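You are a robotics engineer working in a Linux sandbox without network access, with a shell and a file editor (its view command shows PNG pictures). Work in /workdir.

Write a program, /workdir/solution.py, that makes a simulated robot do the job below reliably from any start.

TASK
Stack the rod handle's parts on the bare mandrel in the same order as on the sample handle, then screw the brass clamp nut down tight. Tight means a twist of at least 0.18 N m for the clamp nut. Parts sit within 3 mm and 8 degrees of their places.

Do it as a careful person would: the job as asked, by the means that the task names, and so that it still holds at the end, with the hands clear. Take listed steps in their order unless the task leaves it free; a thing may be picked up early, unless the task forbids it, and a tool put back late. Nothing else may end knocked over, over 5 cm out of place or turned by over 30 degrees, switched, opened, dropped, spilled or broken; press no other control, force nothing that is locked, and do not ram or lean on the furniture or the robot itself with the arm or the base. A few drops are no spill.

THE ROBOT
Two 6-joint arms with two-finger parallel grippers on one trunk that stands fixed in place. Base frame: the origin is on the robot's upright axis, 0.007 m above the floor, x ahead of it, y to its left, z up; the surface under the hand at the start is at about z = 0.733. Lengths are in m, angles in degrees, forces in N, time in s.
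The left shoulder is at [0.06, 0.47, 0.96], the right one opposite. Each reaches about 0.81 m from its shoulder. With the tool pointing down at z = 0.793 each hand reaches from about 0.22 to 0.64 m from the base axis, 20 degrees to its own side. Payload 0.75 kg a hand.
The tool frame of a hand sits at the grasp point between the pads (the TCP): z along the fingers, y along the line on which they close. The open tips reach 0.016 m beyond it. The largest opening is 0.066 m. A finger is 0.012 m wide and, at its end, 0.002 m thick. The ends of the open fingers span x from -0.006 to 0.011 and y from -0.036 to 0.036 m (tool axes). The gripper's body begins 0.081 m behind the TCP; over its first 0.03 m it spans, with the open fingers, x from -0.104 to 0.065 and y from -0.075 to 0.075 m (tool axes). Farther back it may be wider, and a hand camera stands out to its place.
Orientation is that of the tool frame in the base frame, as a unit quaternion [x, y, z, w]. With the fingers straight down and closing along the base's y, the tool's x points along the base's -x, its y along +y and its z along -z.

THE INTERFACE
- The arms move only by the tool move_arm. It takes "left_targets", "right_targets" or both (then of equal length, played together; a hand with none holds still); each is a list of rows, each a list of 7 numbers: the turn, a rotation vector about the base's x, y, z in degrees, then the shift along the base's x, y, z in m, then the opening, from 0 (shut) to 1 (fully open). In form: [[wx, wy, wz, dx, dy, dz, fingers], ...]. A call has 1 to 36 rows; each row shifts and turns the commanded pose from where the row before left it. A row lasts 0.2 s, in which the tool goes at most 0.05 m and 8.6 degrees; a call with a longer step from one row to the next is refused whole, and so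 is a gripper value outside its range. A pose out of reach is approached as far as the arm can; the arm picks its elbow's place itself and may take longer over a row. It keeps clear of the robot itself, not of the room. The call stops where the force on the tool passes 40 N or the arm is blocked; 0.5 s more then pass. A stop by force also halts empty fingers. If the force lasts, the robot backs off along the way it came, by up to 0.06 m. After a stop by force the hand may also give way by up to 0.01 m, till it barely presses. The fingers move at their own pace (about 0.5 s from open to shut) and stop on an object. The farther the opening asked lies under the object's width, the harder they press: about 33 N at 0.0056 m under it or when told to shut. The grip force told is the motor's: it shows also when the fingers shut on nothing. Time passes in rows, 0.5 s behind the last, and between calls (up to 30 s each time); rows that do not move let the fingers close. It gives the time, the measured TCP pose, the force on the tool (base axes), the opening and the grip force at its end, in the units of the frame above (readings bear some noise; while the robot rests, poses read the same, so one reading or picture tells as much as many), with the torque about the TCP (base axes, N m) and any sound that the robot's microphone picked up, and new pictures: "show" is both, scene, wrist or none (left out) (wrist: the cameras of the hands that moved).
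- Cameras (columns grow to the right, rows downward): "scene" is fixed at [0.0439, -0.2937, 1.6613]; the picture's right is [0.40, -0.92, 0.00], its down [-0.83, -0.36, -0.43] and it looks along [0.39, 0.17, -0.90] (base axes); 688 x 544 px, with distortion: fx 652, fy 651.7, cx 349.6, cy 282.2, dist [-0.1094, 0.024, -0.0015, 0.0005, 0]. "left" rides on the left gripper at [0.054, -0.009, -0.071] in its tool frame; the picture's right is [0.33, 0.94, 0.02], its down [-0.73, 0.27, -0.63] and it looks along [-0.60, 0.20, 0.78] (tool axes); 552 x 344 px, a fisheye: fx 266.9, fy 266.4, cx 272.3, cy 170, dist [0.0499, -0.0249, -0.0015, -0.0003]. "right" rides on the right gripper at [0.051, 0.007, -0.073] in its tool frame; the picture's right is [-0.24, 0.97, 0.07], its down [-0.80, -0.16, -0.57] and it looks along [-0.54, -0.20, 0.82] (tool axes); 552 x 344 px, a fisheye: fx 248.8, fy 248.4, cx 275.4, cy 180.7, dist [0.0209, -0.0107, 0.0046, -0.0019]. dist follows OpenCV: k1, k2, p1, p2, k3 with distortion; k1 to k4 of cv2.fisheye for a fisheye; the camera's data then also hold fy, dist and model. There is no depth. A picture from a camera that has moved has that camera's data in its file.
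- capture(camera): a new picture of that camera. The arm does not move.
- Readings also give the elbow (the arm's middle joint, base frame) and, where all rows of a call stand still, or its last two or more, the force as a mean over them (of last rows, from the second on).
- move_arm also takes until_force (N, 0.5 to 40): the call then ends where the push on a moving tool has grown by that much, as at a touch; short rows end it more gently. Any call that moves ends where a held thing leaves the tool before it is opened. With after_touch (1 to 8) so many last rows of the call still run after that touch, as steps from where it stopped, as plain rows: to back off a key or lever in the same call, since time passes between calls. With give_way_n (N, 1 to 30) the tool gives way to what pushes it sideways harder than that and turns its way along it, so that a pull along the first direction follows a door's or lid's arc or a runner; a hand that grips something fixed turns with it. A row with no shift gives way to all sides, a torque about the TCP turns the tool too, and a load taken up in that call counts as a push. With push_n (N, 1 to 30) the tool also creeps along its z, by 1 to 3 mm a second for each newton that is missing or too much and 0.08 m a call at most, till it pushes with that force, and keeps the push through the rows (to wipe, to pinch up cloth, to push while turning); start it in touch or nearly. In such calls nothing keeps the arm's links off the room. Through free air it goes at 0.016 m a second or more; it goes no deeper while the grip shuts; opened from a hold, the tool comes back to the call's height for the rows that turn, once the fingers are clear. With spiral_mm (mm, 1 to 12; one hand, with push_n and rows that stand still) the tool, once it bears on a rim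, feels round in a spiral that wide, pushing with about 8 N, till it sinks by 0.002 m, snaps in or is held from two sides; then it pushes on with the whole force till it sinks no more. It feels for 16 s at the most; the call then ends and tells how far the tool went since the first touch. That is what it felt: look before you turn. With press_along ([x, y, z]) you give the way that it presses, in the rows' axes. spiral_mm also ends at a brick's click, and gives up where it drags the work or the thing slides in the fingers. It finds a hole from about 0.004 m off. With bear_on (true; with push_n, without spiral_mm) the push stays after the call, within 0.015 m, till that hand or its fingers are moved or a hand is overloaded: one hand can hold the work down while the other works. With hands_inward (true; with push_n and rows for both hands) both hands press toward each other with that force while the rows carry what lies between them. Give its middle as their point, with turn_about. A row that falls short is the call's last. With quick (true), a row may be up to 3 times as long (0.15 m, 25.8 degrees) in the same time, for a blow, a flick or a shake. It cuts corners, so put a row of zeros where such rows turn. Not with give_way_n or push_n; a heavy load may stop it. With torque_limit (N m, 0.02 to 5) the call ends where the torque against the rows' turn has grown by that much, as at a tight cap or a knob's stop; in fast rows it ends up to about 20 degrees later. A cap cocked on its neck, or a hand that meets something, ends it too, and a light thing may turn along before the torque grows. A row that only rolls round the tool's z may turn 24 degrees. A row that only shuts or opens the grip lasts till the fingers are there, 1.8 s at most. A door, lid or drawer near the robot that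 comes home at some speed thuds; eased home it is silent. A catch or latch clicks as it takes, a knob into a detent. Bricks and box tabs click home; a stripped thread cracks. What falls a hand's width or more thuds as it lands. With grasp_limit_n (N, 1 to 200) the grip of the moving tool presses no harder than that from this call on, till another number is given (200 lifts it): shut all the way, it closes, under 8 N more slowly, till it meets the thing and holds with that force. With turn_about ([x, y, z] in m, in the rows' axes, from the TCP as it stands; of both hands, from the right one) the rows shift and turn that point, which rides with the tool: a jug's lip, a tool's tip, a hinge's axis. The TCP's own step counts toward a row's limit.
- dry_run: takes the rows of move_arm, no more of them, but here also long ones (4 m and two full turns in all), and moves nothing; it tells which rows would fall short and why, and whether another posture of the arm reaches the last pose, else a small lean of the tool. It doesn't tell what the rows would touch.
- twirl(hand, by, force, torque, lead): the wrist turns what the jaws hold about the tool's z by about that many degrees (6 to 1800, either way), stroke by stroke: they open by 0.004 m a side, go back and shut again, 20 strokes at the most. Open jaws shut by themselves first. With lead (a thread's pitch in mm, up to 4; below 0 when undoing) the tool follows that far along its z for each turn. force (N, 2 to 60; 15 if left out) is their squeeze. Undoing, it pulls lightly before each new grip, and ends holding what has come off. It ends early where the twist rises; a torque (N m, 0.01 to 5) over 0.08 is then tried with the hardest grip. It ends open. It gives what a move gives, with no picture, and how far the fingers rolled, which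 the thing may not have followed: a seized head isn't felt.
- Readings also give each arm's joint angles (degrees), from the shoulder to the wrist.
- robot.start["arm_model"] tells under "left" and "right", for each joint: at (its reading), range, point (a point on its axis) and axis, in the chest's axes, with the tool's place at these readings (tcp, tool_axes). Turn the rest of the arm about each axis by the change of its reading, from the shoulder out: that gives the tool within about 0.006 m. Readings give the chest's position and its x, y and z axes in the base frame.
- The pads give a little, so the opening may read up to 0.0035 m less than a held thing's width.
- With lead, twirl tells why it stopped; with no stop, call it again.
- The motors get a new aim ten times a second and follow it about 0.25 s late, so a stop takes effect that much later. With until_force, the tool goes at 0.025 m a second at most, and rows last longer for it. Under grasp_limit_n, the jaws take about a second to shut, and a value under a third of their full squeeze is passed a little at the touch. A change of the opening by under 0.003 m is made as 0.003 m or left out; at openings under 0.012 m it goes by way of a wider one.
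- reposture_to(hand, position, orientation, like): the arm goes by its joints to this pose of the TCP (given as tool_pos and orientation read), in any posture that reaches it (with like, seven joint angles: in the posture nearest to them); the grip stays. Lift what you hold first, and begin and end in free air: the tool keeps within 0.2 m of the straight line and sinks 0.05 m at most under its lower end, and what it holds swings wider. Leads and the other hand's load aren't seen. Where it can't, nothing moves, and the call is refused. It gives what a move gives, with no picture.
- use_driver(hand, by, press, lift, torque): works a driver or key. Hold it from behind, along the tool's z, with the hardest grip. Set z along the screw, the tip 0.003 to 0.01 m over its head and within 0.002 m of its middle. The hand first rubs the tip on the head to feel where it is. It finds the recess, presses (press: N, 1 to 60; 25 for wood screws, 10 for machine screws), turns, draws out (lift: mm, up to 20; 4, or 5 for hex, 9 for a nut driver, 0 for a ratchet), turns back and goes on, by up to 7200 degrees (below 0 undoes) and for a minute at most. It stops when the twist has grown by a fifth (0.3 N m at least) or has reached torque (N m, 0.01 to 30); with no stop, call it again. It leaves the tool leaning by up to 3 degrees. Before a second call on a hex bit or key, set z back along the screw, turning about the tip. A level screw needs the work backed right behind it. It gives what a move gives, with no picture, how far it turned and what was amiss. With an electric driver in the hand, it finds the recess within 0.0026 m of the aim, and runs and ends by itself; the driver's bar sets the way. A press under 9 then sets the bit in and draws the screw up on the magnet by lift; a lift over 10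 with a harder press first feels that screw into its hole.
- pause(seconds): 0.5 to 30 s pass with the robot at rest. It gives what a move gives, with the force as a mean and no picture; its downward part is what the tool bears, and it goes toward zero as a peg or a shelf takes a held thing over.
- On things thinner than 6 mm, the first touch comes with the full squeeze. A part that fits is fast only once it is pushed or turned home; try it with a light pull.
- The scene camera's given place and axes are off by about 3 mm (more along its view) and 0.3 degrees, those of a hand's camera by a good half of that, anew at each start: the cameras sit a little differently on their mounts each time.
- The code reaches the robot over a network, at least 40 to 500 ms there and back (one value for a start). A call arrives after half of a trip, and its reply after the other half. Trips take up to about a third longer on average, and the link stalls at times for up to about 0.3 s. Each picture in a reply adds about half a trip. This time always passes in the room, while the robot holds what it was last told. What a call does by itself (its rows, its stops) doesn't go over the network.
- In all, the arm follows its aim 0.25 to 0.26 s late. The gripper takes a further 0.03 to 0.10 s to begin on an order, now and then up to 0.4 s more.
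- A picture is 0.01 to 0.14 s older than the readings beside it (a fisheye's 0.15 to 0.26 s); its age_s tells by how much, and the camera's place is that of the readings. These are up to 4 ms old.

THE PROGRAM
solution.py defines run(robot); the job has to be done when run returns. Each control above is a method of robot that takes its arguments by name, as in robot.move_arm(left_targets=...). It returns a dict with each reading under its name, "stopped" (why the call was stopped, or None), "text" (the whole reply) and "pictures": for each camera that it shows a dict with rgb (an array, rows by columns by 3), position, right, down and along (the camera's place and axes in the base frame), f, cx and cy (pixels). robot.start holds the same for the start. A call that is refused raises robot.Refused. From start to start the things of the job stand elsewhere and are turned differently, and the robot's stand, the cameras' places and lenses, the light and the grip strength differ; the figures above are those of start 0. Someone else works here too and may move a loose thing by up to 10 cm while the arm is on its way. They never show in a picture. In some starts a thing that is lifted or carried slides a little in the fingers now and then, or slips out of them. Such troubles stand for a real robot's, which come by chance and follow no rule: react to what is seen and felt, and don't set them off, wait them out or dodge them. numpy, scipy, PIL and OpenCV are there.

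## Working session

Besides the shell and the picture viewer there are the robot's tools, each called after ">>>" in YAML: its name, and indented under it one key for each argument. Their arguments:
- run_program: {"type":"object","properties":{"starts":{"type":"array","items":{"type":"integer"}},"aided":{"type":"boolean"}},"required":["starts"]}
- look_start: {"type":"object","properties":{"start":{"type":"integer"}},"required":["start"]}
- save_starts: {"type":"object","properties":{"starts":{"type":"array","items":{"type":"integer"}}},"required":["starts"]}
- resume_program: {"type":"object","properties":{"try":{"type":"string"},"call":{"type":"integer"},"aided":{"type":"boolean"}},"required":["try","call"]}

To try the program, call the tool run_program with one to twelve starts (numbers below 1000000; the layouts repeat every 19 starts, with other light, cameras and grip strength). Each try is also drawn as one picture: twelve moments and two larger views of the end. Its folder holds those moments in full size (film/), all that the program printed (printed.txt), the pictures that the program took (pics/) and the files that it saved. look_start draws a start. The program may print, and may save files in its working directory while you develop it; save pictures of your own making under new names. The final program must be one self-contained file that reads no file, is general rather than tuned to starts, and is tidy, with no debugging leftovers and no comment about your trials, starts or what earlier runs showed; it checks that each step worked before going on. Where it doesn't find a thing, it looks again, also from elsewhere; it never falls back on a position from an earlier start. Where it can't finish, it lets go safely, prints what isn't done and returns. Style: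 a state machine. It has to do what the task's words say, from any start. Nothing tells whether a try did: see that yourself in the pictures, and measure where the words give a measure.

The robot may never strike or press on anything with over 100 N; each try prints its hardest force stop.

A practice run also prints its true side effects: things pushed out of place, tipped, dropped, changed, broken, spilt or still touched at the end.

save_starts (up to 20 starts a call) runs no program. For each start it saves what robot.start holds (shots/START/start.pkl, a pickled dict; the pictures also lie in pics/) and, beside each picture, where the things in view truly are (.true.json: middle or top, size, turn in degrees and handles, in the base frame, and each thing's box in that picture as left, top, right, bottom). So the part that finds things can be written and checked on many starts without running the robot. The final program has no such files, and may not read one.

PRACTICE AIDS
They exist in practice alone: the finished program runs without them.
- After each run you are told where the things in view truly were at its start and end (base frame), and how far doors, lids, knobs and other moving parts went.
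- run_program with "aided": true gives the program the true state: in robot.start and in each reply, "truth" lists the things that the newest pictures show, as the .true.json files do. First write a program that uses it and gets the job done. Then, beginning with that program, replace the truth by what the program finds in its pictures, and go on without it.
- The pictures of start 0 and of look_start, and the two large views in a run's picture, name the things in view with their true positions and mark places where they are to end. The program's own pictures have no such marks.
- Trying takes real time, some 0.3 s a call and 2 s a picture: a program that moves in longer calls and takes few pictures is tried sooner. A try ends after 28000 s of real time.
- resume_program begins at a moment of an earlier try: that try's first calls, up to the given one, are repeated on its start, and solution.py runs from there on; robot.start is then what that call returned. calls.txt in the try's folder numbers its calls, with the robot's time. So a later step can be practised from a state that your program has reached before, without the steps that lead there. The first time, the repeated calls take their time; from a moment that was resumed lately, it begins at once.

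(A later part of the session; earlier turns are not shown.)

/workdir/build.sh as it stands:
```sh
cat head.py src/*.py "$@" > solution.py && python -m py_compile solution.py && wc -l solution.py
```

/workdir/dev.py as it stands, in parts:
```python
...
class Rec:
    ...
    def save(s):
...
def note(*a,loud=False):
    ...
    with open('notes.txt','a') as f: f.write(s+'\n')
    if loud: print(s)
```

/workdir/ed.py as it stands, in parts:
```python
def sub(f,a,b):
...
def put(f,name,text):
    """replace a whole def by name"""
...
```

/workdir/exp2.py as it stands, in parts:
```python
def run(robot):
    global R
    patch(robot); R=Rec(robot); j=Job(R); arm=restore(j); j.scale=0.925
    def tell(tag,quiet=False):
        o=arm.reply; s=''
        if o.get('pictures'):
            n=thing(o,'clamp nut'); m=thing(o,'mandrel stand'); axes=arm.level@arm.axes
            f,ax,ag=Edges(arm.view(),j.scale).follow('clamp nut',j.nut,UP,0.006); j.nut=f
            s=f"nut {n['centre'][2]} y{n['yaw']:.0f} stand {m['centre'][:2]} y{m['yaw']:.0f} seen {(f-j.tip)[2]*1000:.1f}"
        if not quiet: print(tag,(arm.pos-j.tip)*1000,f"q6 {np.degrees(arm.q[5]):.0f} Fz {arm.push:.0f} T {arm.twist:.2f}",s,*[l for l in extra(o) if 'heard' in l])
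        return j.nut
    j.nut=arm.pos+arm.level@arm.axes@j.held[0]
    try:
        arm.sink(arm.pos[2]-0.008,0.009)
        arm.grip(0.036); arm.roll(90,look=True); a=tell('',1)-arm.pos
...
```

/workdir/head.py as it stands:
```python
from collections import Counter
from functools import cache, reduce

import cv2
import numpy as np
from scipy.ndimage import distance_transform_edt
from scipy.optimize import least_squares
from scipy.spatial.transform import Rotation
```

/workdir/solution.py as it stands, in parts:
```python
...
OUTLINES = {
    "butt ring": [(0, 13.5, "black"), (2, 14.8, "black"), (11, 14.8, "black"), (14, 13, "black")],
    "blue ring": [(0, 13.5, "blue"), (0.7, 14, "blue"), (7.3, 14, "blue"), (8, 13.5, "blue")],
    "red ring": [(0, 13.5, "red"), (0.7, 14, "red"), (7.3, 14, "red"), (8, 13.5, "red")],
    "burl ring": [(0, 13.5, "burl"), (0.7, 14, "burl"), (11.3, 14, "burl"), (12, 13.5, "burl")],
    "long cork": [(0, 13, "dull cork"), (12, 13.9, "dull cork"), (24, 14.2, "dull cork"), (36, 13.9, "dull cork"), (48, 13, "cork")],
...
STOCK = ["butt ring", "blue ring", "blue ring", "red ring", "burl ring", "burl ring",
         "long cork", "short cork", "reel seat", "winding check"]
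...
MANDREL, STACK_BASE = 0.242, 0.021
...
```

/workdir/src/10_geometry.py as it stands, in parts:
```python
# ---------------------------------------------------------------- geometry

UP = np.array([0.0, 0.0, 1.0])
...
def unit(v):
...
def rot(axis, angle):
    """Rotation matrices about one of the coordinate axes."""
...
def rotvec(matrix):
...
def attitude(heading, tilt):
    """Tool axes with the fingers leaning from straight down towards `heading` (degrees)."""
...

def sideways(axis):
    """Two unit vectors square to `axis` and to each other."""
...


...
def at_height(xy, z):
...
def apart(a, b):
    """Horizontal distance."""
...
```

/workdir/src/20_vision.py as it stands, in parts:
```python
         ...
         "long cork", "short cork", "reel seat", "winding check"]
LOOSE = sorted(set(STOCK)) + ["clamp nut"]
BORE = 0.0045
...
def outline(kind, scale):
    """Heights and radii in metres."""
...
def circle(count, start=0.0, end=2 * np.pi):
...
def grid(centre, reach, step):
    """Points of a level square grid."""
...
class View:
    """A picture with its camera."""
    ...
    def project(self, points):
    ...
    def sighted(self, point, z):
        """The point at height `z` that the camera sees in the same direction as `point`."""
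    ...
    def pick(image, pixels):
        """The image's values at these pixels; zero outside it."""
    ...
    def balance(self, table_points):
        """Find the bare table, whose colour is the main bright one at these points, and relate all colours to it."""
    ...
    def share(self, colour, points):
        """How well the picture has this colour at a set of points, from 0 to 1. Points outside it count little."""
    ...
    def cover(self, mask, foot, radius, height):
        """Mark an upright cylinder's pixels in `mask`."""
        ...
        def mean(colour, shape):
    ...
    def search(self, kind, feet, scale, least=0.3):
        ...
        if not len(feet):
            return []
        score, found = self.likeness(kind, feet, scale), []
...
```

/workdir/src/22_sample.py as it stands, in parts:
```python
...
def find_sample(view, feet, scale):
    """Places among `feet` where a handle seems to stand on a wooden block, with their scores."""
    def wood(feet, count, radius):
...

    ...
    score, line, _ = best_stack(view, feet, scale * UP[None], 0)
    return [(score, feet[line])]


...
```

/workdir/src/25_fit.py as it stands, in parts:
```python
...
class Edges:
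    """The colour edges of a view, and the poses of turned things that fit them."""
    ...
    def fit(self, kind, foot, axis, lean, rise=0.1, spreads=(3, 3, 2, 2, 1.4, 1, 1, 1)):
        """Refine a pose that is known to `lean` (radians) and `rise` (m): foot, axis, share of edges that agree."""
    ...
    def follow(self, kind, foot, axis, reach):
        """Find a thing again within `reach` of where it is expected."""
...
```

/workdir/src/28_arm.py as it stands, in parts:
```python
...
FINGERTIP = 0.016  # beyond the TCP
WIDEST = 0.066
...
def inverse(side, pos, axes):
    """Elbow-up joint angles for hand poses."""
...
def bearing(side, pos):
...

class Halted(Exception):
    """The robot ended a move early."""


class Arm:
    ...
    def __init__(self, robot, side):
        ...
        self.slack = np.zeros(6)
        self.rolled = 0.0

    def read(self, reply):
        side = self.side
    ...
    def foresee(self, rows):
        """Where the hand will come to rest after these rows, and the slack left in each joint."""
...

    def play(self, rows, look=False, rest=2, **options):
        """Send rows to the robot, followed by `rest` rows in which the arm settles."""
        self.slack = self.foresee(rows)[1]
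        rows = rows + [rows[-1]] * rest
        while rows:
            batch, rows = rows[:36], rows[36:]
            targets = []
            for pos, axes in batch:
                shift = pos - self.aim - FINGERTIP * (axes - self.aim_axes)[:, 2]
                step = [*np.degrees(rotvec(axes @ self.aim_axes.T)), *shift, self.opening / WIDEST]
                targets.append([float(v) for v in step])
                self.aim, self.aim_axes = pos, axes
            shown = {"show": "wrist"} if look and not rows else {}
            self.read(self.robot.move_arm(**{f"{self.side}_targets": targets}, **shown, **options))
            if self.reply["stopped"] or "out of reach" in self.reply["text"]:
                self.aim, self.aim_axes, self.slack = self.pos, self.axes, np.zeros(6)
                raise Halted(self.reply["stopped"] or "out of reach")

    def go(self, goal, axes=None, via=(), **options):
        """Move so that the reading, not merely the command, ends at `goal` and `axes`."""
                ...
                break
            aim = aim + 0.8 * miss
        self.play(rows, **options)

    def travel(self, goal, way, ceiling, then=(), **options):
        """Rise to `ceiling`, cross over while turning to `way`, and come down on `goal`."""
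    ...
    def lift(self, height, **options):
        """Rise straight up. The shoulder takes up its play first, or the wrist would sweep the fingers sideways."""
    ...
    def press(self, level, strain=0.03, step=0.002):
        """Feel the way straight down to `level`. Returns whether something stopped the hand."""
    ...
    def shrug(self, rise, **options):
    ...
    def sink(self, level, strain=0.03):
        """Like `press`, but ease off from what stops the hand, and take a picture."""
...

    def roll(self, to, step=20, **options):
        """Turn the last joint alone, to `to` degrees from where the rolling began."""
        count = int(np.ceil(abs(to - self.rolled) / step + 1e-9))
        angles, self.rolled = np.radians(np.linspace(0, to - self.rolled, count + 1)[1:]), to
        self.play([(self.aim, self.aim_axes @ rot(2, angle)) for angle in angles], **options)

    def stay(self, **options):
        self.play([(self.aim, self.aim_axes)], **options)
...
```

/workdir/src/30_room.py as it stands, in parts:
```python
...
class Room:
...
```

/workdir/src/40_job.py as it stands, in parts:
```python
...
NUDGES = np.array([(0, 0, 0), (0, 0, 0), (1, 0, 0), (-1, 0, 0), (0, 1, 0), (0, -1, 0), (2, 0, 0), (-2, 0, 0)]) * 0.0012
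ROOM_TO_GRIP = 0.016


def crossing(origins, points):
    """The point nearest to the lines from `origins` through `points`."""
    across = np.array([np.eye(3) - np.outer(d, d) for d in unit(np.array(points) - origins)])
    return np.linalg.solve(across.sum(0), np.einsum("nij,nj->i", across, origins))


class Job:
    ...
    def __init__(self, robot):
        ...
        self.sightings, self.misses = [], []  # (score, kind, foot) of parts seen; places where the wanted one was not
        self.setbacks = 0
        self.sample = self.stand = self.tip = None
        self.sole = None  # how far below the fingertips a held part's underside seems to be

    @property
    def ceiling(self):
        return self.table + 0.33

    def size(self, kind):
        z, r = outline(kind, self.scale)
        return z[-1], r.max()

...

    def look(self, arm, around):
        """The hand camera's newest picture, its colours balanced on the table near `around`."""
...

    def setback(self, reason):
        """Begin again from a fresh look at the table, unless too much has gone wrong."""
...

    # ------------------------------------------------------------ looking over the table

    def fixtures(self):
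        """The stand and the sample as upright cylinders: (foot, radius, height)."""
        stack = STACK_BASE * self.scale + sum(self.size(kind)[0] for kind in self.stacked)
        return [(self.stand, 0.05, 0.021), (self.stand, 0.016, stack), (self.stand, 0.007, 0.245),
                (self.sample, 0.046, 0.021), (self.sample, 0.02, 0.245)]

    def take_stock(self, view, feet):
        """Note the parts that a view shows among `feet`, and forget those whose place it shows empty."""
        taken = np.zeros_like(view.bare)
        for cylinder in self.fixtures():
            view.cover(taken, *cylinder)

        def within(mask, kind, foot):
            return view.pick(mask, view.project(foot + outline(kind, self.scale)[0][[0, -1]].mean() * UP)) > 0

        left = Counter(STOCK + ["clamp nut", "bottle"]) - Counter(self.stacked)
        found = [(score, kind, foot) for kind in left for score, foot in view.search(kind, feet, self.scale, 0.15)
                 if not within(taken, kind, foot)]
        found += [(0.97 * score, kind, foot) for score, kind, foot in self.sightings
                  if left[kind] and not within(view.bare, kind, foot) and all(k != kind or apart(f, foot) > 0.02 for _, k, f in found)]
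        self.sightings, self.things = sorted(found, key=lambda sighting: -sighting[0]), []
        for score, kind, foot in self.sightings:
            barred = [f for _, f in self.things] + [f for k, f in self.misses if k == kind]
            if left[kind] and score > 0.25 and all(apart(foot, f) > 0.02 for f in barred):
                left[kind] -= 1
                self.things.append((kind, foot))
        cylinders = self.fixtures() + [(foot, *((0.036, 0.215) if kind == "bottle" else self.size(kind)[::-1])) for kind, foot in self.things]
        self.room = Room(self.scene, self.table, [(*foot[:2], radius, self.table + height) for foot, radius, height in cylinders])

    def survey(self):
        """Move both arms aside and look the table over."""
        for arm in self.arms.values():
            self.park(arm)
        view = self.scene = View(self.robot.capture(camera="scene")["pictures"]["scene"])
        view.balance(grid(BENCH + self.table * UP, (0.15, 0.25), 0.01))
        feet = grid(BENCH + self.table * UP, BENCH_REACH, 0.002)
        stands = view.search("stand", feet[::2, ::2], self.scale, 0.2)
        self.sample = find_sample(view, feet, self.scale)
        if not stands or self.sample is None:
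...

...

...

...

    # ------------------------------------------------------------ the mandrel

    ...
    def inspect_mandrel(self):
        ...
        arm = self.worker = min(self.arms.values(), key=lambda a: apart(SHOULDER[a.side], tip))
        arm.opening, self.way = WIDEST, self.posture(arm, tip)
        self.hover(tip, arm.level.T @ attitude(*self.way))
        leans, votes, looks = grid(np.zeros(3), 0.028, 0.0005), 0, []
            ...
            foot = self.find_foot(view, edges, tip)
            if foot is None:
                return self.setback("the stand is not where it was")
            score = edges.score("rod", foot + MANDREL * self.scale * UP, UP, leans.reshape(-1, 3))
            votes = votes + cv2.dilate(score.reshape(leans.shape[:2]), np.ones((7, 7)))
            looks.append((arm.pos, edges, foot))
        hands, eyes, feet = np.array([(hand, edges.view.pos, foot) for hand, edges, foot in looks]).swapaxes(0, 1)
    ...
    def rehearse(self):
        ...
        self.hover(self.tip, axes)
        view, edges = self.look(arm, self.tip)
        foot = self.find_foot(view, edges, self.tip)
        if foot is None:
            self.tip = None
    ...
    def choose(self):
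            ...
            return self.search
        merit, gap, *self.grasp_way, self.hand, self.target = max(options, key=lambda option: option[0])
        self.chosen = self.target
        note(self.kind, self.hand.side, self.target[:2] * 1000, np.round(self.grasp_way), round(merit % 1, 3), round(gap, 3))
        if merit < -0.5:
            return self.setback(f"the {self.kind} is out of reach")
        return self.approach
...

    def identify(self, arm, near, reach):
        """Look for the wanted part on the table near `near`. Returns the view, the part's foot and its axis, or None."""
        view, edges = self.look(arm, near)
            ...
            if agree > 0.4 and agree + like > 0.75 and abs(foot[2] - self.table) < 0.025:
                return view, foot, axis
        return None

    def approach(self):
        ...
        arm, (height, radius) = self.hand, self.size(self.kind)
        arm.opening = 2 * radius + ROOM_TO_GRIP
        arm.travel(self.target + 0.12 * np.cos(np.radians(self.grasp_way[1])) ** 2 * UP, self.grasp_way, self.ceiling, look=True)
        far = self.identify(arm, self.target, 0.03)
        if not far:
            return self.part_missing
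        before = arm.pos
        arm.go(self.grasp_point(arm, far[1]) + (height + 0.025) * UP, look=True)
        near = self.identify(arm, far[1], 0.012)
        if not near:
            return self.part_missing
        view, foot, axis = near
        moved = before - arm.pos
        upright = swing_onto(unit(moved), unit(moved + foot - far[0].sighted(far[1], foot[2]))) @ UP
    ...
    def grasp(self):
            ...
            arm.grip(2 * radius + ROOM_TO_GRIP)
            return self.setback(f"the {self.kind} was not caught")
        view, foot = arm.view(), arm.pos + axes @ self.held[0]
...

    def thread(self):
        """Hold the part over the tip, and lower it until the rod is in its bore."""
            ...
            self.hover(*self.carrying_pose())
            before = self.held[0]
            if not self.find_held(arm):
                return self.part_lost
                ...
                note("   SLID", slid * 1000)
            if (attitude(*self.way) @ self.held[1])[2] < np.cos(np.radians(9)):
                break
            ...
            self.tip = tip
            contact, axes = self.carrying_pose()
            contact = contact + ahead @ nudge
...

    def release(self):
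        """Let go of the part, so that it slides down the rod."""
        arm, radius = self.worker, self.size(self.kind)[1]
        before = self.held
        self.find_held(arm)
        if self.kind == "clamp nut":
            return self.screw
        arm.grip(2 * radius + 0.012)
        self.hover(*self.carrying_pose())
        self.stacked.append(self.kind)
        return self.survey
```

View /workdir/v/s.png

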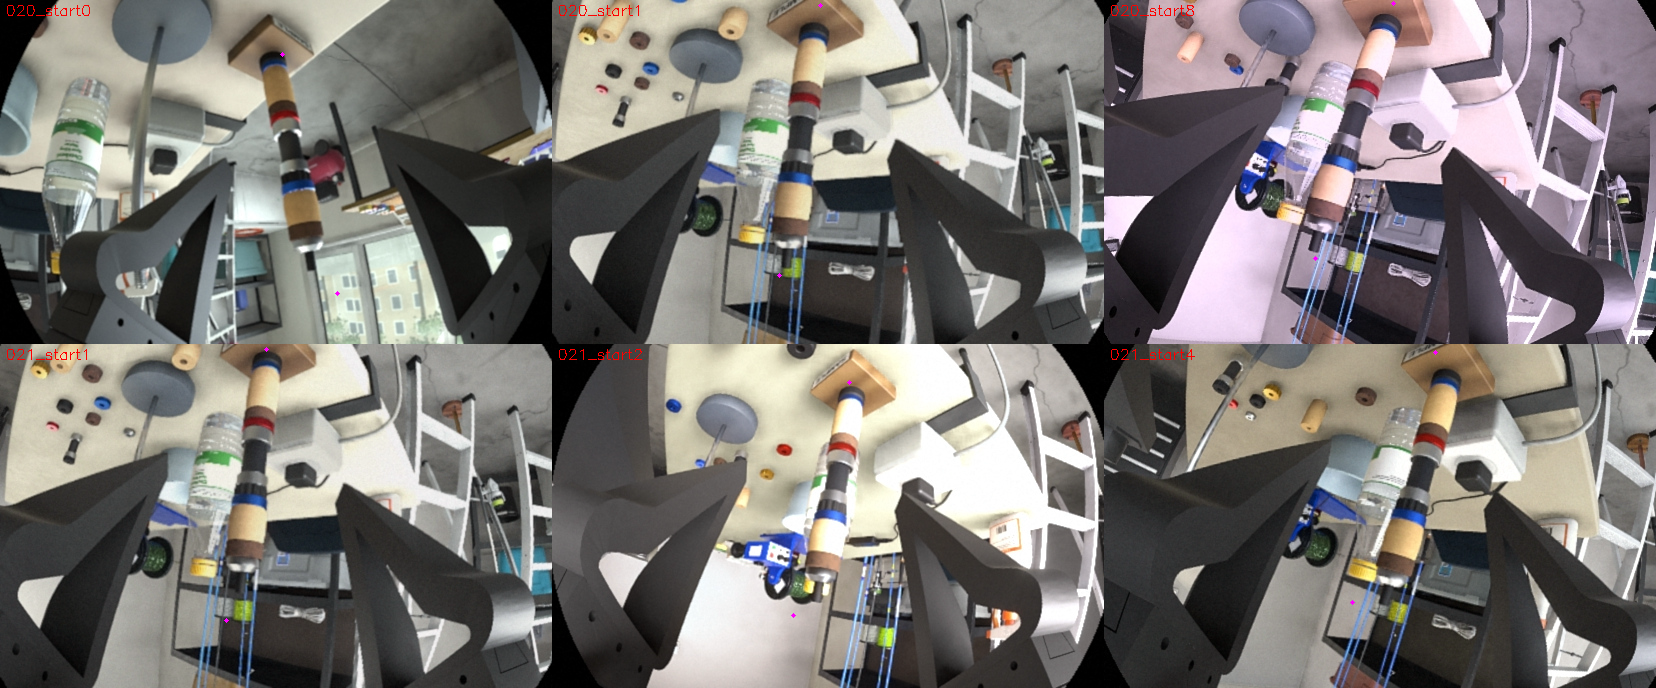

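```bash
cd /workdir && cp -r src /tmp/src_ctx5 && cat > e.py <<'E'
from ed import *
# ---- arm
sub('arm','''class Halted(Exception):
    """The robot ended a move early."""
''','''class Setback(Exception):
    """A step did not work."""


class Halted(Setback):
    """The robot ended a move early."""
''')
sub('arm','''        self.rolled = 0.0

''','''
    @property
    def holding(self):
        return self.opening == 0 and self.width > 0.004

''')
put('arm','play','''
    def play(self, rows, look=False, rest=2, **options):
        """Send rows to the robot, followed by `rest` rows in which the arm settles."""
        self.slack = self.foresee(rows)[1]
        rows = rows + [rows[-1]] * rest
        while rows:
            batch, rows = rows[:36], rows[36:]
            targets = [np.r_[np.degrees(rotvec(axes @ last_axes.T)), pos - last - FINGERTIP * (axes - last_axes)[:, 2], self.opening / WIDEST].tolist()
                       for (last, last_axes), (pos, axes) in zip([(self.aim, self.aim_axes), *batch], batch)]
            shown = {"show": "wrist"} if look and not rows else {}
            self.read(self.robot.move_arm(**{f"{self.side}_targets": targets}, **shown, **options))
            self.aim, self.aim_axes = batch[-1]
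            if self.reply["stopped"] or "out of reach" in self.reply["text"]:
                self.aim, self.aim_axes, self.slack = self.pos, self.axes, np.zeros(6)
                self.way = way_of(self.level @ self.axes, bearing(self.side, self.pos))
                raise Halted(self.reply["stopped"] or "out of reach")
''')
sub('arm','''            aim = aim + 0.8 * miss
''','''            aim = aim + np.clip(0.8 * miss, -0.004, 0.004)
''')
put('arm','roll','''
    def roll(self, to, step=20, **options):
        """Turn the last joint alone, to `to` degrees."""
        angle = to - np.degrees(inverse(self.side, self.aim, self.aim_axes)[5])
        steps = np.linspace(0, np.radians(angle), int(abs(angle) // step) + 2)[1:]
        self.play([(self.aim, self.aim_axes @ rot(2, part)) for part in steps], **options)
''')
sub('geometry','''def sideways(axis):''','''def way_of(axes, ahead):
    """The heading, within half a turn of `ahead`, and the tilt of these tool axes."""
    _, y, z = axes.T
    swing = (np.degrees(np.arctan2(-y[0], y[1])) - ahead + 180) % 360 - 180
    return np.array([ahead + swing, np.degrees(np.arcsin(np.cross(y, UP) @ z))])


def sideways(axis):''')
s=open('src/40_job.py').read()
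a=s.index('    def setback(self, reason):'); b=s.index('    # ------------------------------------------------------------ the mandrel')
s=s[:a]+'''    # ------------------------------------------------------------ looking over the table

    def stack_height(self, parts):
        return STACK_BASE * self.scale + sum(self.size(kind)[0] for kind in parts)

    def fixtures(self):
        """The stand and the sample as upright cylinders: (foot, radius, height)."""
        cylinders = [(self.stand, 0.05, 0.021), (self.stand, 0.016, self.stack_height(self.stacked)), (self.stand, 0.007, 0.245),
                     (self.sample, 0.046, 0.021), (self.sample, 0.02, 0.245)]
        return [cylinder for cylinder in cylinders if cylinder[0] is not None]

    def unbarred(self, kind, feet):
        """Those of `feet` where this kind of thing has not been looked for in vain."""
        for missed, foot in self.misses:
            feet = feet[apart(feet, foot) >= 0.04 * (missed == kind)]
        return feet

    def spot_stand(self, view, feet):
        edges, options = Edges(view, self.scale), []
        for score, foot in view.search("stand", self.unbarred("stand", feet[::2, ::2]), self.scale, 0.15):
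            foot, _, agree = edges.fit("stand", foot, UP, lean=1e-3, spreads=(4, 3, 2, 2, 1, 1))
            options.append((score + agree - abs(foot[2] - self.table) / 0.2, agree, foot))
        merit, agree, foot = max(options, key=first, default=(0, 0, None))
        if merit > 0.5:
            self.stand = view.sighted(foot, self.table)
            if view is self.scene and not self.order and agree > 0.6:
                self.scale *= (view.pos[2] - self.table) / (view.pos[2] - foot[2])

    def spot_sample(self, view, feet):
        if self.order:
            feet = feet[apart(feet, self.sample) < 0.11]
        score, foot = find_sample(view, self.unbarred("sample", feet), self.scale)
        if score > 0.3:
            self.sample = foot

    def spot_parts(self, view, feet, kinds):
        """Sightings (score, kind, foot) in a view; those of a hand camera are shifted to suit what is known."""
        found = [(score, kind, foot) for kind in kinds for score, foot in view.search(kind, feet, self.scale, 0.15)]
        errors = [known - foot for score, kind, foot in found for seen, known in self.things
                  if view is not self.scene and seen == kind and score > 0.5 and apart(known, foot) < 0.05]
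        shift = np.median(errors, 0) if errors else 0
        taken = np.zeros_like(view.bare)
        for foot, *size in self.fixtures():
            view.cover(taken, foot - shift, *size)

        def within(mask, kind, foot):
            return view.pick(mask, view.project(foot + outline(kind, self.scale)[0][[0, -1]].mean() * UP)) > 0

        found = [(score, kind, foot + shift) for score, kind, foot in found if kind == "bottle" or not within(taken, kind, foot)]
        earlier = [(0.97 * score, kind, foot) for score, kind, foot in self.sightings
                   if kind in kinds and not (view is self.scene and within(view.bare, kind, foot))]
        pool, merged = found + earlier if view is self.scene else earlier + found, []
        for _, kind, foot in pool:
            same = [other for other in pool if other[1] == kind and apart(other[2], foot) < 0.02]
            if same[0][2] is foot:
                merged.append((max(map(first, same)), kind, foot))
        return merged

    def take_stock(self, view, feet):
        """Note what a view shows among `feet`, and decide anew which thing stands where."""
        if view is self.scene or self.stand is None:
            self.spot_stand(view, feet)
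        if view is self.scene or self.sample is None:
            self.spot_sample(view, feet)
        self.unseen = Counter(STOCK + [NUT, "bottle"]) - Counter(self.stacked)
        self.sightings, self.things = self.spot_parts(view, feet, self.unseen), []
        missed = {kind for kind, _ in self.misses}
        for score, kind, foot in sorted(self.sightings, key=lambda sighting: -sighting[0] * (1 + (sighting[1] in missed))):
            barred = [f for _, f in self.things] + [f for k, f in self.misses if k == kind]
            if self.unseen[kind] and score > 0.25 and all(apart(foot, f) > 0.02 for f in barred):
                self.unseen[kind] -= 1
                self.things.append((kind, foot))
        cylinders = self.fixtures() + [(foot, *((0.036, 0.215) if kind == "bottle" else self.size(kind)[::-1])) for kind, foot in self.things]
        self.room = Room(self.scene, self.table, [(*foot[:2], radius, self.table + height) for foot, radius, height in cylinders])

    def places(self, kind):
        things = self.things + [("stand", self.stand), ("sample", self.sample)]
        return [foot for seen, foot in things if seen == kind and foot is not None]

    def survey(self):
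        """Move both arms aside and look the table over."""
        for arm in self.arms.values():
            self.park(arm)
        self.scene = View(self.robot.capture(camera="scene")["pictures"]["scene"])
        self.scene.balance(grid(BENCH + self.table * UP, (0.15, 0.25), 0.01))
        self.take_stock(self.scene, grid(BENCH + self.table * UP, BENCH_REACH, 0.002))
        for self.kind in ("stand", "sample"):
            if not self.places(self.kind):
                return self.search
        if self.tip is None or apart(self.tip, self.stand) > 0.04:
            return self.inspect_mandrel
        if not self.order:
            return self.read_sample
        return self.reach_nut if NUT in self.stacked else self.choose

    def search(self):
        """Look for the wanted thing with the hand cameras."""
        for x, y in LOOKOUTS:
            arm, spot = self.arms["left" if y > 0 else "right"], np.array([x, y, self.table])
            self.take_turn(arm)
            arm.travel(at_height(spot, self.ceiling), (bearing(arm.side, spot), 0), self.ceiling, look=True)
            self.take_stock(self.look(arm, spot)[0], grid(spot, 0.2, 0.002))
            note("search", x, y)
            if self.places(self.kind):
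                return self.choose if self.kind in LOOSE else self.survey
        self.misses = []
        raise Setback(f"the {self.kind} is not in sight")

    def read_sample(self):
        """Look at the sample handle from the side, till two views agree on the order of its parts."""
        readings = []
        for height, short, tilt in SAMPLE_VIEWS:
            level = self.sample + height * UP
            merit, _, *way, arm = max(((*self.room.grasp(arm.side, level, WIDEST, [tilt], short), arm) for arm in self.arms.values()), key=first)
            self.take_turn(arm)
            arm.travel(level - rot(2, np.radians(way[0])) @ [short, 0, 0], way, self.ceiling, look=True)
            score, order = read_handle(self.look(arm, self.sample)[0], self.sample, self.scale)
            note("sample", self.sample * 1000, round(merit, 3), round(score, 2), order == ORDER[:-1] or order)
            if score > 0.55:
                if order in readings:
                    self.order, self.misses = order + [NUT], []
                    return self.survey
                readings.append(order)
        if not readings:
            self.misses.append(("sample", self.sample))
            self.sample = None
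        raise Setback("the sample is hard to read")

'''+s[b:]
s=s[:s.index('    def release(self):')]+'''    def release(self):
        """Let go of the part, so that it slides down the rod, and see that it has."""
        arm = self.worker
        if self.follow_held() > 0.003:
            return self.thread
        if self.kind == NUT:
            arm.sink(arm.pos[2] - 0.008, 0.009)
        arm.grip(2 * self.size(self.kind)[1] + 0.012)
        self.hover(*self.carrying_pose())
        view = self.follow_tip()

        def on_top(parts):
            middle = self.tip + self.rod * (self.stack_height(parts) / self.rod[2] - 1)
            return view.share(OUTLINES[parts[-1] if parts else "stand"][-1][2], middle + circle(12) * 0.009)

        note("   top", round(on_top(self.stacked), 2), round(on_top(self.stacked + [self.kind]), 2))
        if on_top(self.stacked) > on_top(self.stacked + [self.kind]) + 1.3:
            raise Setback(f"the {self.kind} is not on the stack")
        self.stacked.append(self.kind)
        return self.survey

    # ------------------------------------------------------------ the nut

    def find_nut(self, reach=0.006):
        """Measure where the nut is. Returns how far it lies beside the hand's axis."""
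        arm = self.worker
        foot, _, agree = Edges(arm.view(), self.scale).follow(NUT, self.nut, UP, reach)
        note("   nut", (foot - self.tip) * 1000, (foot - arm.pos) * 1000, round(agree, 2))
        if agree < 0.4 or abs(foot[2] - self.nut[2]) > 0.015:
            raise Setback("the nut is not on the mandrel")
        self.nut, axis = foot, arm.level @ arm.axes[:, 2]
        rim = foot + outline(NUT, self.scale)[0].mean() * UP - arm.pos
        return rim - axis * rim[2] / axis[2]

    def reach_nut(self):
        """Bring the open fingers down on both sides of the nut."""
        arm, axes = self.worker, self.plumb.T @ attitude(*self.way)
        self.take_turn(arm, 0.05)
        arm.level = self.plumb
        self.hover(self.tip, axes)
        self.follow_tip()
        self.nut = self.tip - 0.008 * UP
        self.stacked.pop()
        self.find_nut()
        self.stacked.append(NUT)
        goal = self.tip + self.stray + 0.012 * attitude(*self.way)[:, 2]
        arm.go(goal + 0.024 * UP, axes)
        arm.go(goal, look=True)
        arm.go(arm.pos + self.find_nut(0.009))
        return self.run_down

    def centre(self):
        """Move the hand's axis onto the nut, as seen from two opposite sides. Returns the nut's height."""
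        arm, looks = self.worker, []
        arm.grip(2 * self.size(NUT)[1] + 0.012, rest=0)
        for angle in (90, -90):
            arm.roll(angle, look=True)
            looks.append(self.find_nut() + self.nut[2] * UP)
        seen = np.mean(looks, 0)
        arm.play([(arm.aim + 0.7 * at_height(seen, 0.0), arm.aim_axes)], rest=0)
        note("centre", (seen - self.tip[2] * UP) * 1000)
        return seen[2]

    def run_down(self):
        """Spin the nut down with a light grip, till it resists or sinks no farther."""
        arm, heights = self.worker, []
        while len(heights) < 5 or heights[-1] < heights[-5] - 0.0008:
            heights.append(self.centre())
            arm.grip(0.0, grasp_limit_n=7, rest=0)
            try:
                arm.roll(90, 9, torque_limit=0.07)
            except Halted as stop:
                note("   ", stop, round(np.degrees(arm.q[5])))
                if "torque" not in str(stop):
                    raise
                break
        return self.tighten

    def tighten(self):
        """Turn the nut on with a hard grip, in small steps, till the twist is well over what is asked."""
        arm, twists = self.worker, []
        height = self.centre()
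        idle = []
        for angle in range(-36, -20, 3):
            arm.roll(angle)
            idle.append(arm.twist)
        arm.grip(0.0, grasp_limit_n=60)
        arm.press(arm.pos[2] - 0.005)
        for angle in range(-18, 25, 3):
            arm.roll(angle)
            twists.append(arm.twist - np.mean(idle))
            if np.mean(twists[-3:]) > 1.4 * TIGHT:
                break
        arm.shrug(0.007)
        arm.grip(2 * self.size(NUT)[1] + 0.012)
        note("tighten", np.round(idle, 2).tolist(), np.round(twists, 2).tolist(), round((height - self.table - self.stack_height(STOCK)) * 1000, 1))
        if np.mean(twists[-3:]) < 1.15 * TIGHT:
            self.setbacks += 0.25
            return self.run_down if self.setbacks < PATIENCE else self.recover
        self.tight = True
        arm.roll(0)
        arm.lift(0.05, rest=0)
        return self.finish

    # ------------------------------------------------------------ setbacks and the end

    def recover(self):
        """Get the hand clear and empty; then begin again from a fresh look, unless too much has gone wrong."""
        arm = self.hand
        if NUT in self.stacked or not arm.holding:
            arm.grip(max(arm.opening, 0.04))
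        if arm.pos[2] < self.ceiling - 0.03:
            arm.lift(0.06, rest=0)
        if arm.holding:
            self.put_down()
        return self.survey if self.setbacks < PATIENCE and not self.tight else self.finish

    def finish(self):
        for arm in self.arms.values():
            self.park(arm)

    def report(self):
        missing = Counter(STOCK + [NUT]) - Counter(self.stacked)
        if missing:
            print("Not done: still to be put on the mandrel:", ", ".join(missing.elements()))
        print("Done: the handle is stacked and the nut is tight." if self.tight else "Not done: the nut is not tight.")
'''
open('src/40_job.py','w').write(s)
open('src/50_run.py','w').write('''

def run(robot):
    job = Job(robot)
    state = job.survey
    while state and job.setbacks < PATIENCE + 4:
        try:
            state = state()
        except (Setback, robot.Refused) as trouble:
            print("Setback:", trouble)
            job.setbacks += 1
            state = job.recover
    job.report()
''')
sub('job','''ROOM_TO_GRIP = 0.016
''','''ROOM_TO_GRIP = 0.016
LOOKOUTS = (0.3, 0.0), (0.3, -0.2), (0.48, -0.15), (0.3, 0.2), (0.48, 0.15), (0.4, 0.38), (0.4, -0.38)
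SAMPLE_VIEWS = (0.17, 0.085, 30), (0.18, 0.07, 26), (0.16, 0.1, 34), (0.19, 0.09, 24)  # height, distance, tilt
TIGHT = 0.18  # N m
PATIENCE = 14  # setbacks

first = itemgetter(0)
''')
sub('job','''        self.setbacks = 0
''','''        self.things, self.unseen = [], Counter()  # (kind, foot) as decided from the sightings; the kinds left over
        self.hand, self.setbacks, self.tight = self.arms["left"], 0, False
''')
sub('job','''    def look(self, arm, around):''','''    def take_turn(self, arm, opening=WIDEST):
        """Make this arm the one at work, with the other out of its way."""
        if arm is not self.hand:
            self.park(self.hand)
        self.hand, arm.opening = arm, opening

    def look(self, arm, around):''')
sub('job','''        arm.opening, self.way = WIDEST, self.posture(arm, tip)
''','''        self.take_turn(arm)
        self.tip, self.way = None, self.posture(arm, tip)
''')
sub('job','''            if foot is None:
                return self.setback("the stand is not where it was")
            score''','''            if foot is None:
                self.misses.append(("stand", self.stand))
                self.stand = None
                raise Setback("the stand is not where it was")
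            score''')
sub('job','''            self.tip = None
            return self.setback("the stand''','''            self.tip = None
            raise Setback("the stand''')
sub('job','''max(options, key=lambda option: option[0])
        self.chosen''','''max(options, key=first)
        self.chosen''')
sub('job','return self.setback(f"the {self.kind} is out of reach")','raise Setback(f"the {self.kind} is out of reach")')
sub('job','''Returns the view, the part's foot and its axis, or None."""''','''Returns the view, the part's foot and its axis."""''')
sub('job','''                return view, foot, axis
        return None
''','''                return view, foot, axis
        raise self.missed()
''')
sub('job','''    def identify(self''','''    def missed(self):
        self.misses.append((self.kind, self.chosen))
        return Setback(f"the {self.kind} is not where it was")

    def identify(self''')
sub('job','''        arm.opening = 2 * radius + ROOM_TO_GRIP
''','''        self.take_turn(arm, 2 * radius + ROOM_TO_GRIP)
''')
sub('job','''        if not far:
            return self.part_missing
''','')
sub('job','''        near = self.identify(arm, far[1], 0.012)
        if not near:
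            return self.part_missing
        view, foot, axis = near
''','''        view, foot, axis = self.identify(arm, far[1], 0.012)
''')
sub('job','return self.part_missing','raise self.missed()')
sub('job','return self.setback(f"the {self.kind} was not caught")','raise Setback(f"the {self.kind} was not caught")')
sub('job','''    def thread(self):''','''    def follow_held(self):
        """Allow for the part's having slid in the fingers. Returns how far it has."""
        before = self.held[0]
        if not self.find_held(self.worker):
            raise Setback(f"the {self.kind} has slipped")
        slid = self.held[0] - before
        if np.linalg.norm(np.cross(slid, unit(before - self.worker.eye))) < 0.0007:
            return 0.0
        self.seat = self.seat + slid
        note("   SLID", slid * 1000)
        return np.linalg.norm(slid)

    def follow_tip(self):
        """Allow for the stand's having moved. Returns the view."""
        view, edges = self.look(self.worker, self.tip)
        foot = self.find_foot(view, edges, self.tip)
        expected = self.tip if foot is None else view.sighted(foot, self.table) + self.rod
        tip = self.fit_tip(edges, expected, 0.0015)
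        note("   tip", (tip - self.tip) * 1000, (tip - expected) * 1000, foot is None)
        self.tip = tip
        return view

    def thread(self):''')
s=open('src/40_job.py').read()
a=s.index('            before = self.held[0]\n            if not self.find_held(arm)'); b=s.index('            if (attitude(*self.way) @ self.held[1])')
s=s[:a]+'            self.follow_held()\n'+s[b:]
a=s.index('            view, edges = self.look(arm, self.tip)\n            foot = self.find_foot(view, edges, self.tip)\n            expected'); b=s.index('            contact, axes = self.carrying_pose()')
s=s[:a]+'            self.follow_tip()\n'+s[b:]
s=s.replace('"clamp nut"','NUT')
open('src/40_job.py','w').write(s)
sub('vision','''LOOSE = sorted(set(STOCK)) + ["clamp nut"]''','''NUT = "clamp nut"
LOOSE = sorted(set(STOCK)) + [NUT]''')
sub('sample','''"""Places among `feet` where a handle seems to stand on a wooden block, with their scores."""''','''"""The place among `feet` that looks most like a handle on a wooden block, after its score."""''')
sub('sample','return []','return 0.0, None')
sub('sample','return [(score, feet[line])]','return score, feet[line]')
E
python e.py && sed -i 's/^from functools import cache, reduce/from functools import cache, reduce\nfrom operator import itemgetter/; /least_squares/d' head.py && grep -n least_squares src/*.py
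cat > exp.py <<'E'
ORDER=['butt ring','blue ring','long cork','burl ring','red ring','reel seat','blue ring','short cork','burl ring','winding check','clamp nut']
plain_run=run; _init=Job.__init__
def init(j,r):
    global J; J=j; _init(j,r); j.setbacks=START_SETBACKS
Job.__init__=init; START_SETBACKS=6
_rec=Job.recover
def _print(*a):
    note(*[str(x)[:90] for x in a]); import builtins; builtins.print(len(R.log)-1,*[str(x)[:90] for x in a])
def run(robot):
    global R,print
    R=Rec(robot); print=_print
    try: plain_run(R)
    finally:
        R.save()
        if hasattr(J,'worker'): pickle.dump({k:v for k,v in vars(J).items() if k not in('robot','arms','room','worker','hand','scene')}|{'arm':{k:v for k,v in vars(J.worker).items() if k not in('robot','reply')}},open('job.pkl','wb'))
E
cat > exp3.py <<'E'
_rh=read_handle
def read_handle(*a): return 0,[]
_rs=Job.read_sample
def rs(j):
    s=j.sample
    try: _rs(j)
    except Halted: raise
    except Setback: pass
    j.sample=s; j.misses=[]; j.kind='x'
    try: j.search()
    except Halted: raise
    except Setback: pass
Job.read_sample=rs; START_SETBACKS=11; LOOKOUTS=LOOKOUTS[:5]; Job.report=lambda j:0
E
sed -i 's/    if loud: print(s)/    if loud: import builtins; builtins.print(s)/' dev.py
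sh build.sh dev.py exp.py exp3.py
```

```text
1401 solution.py
```

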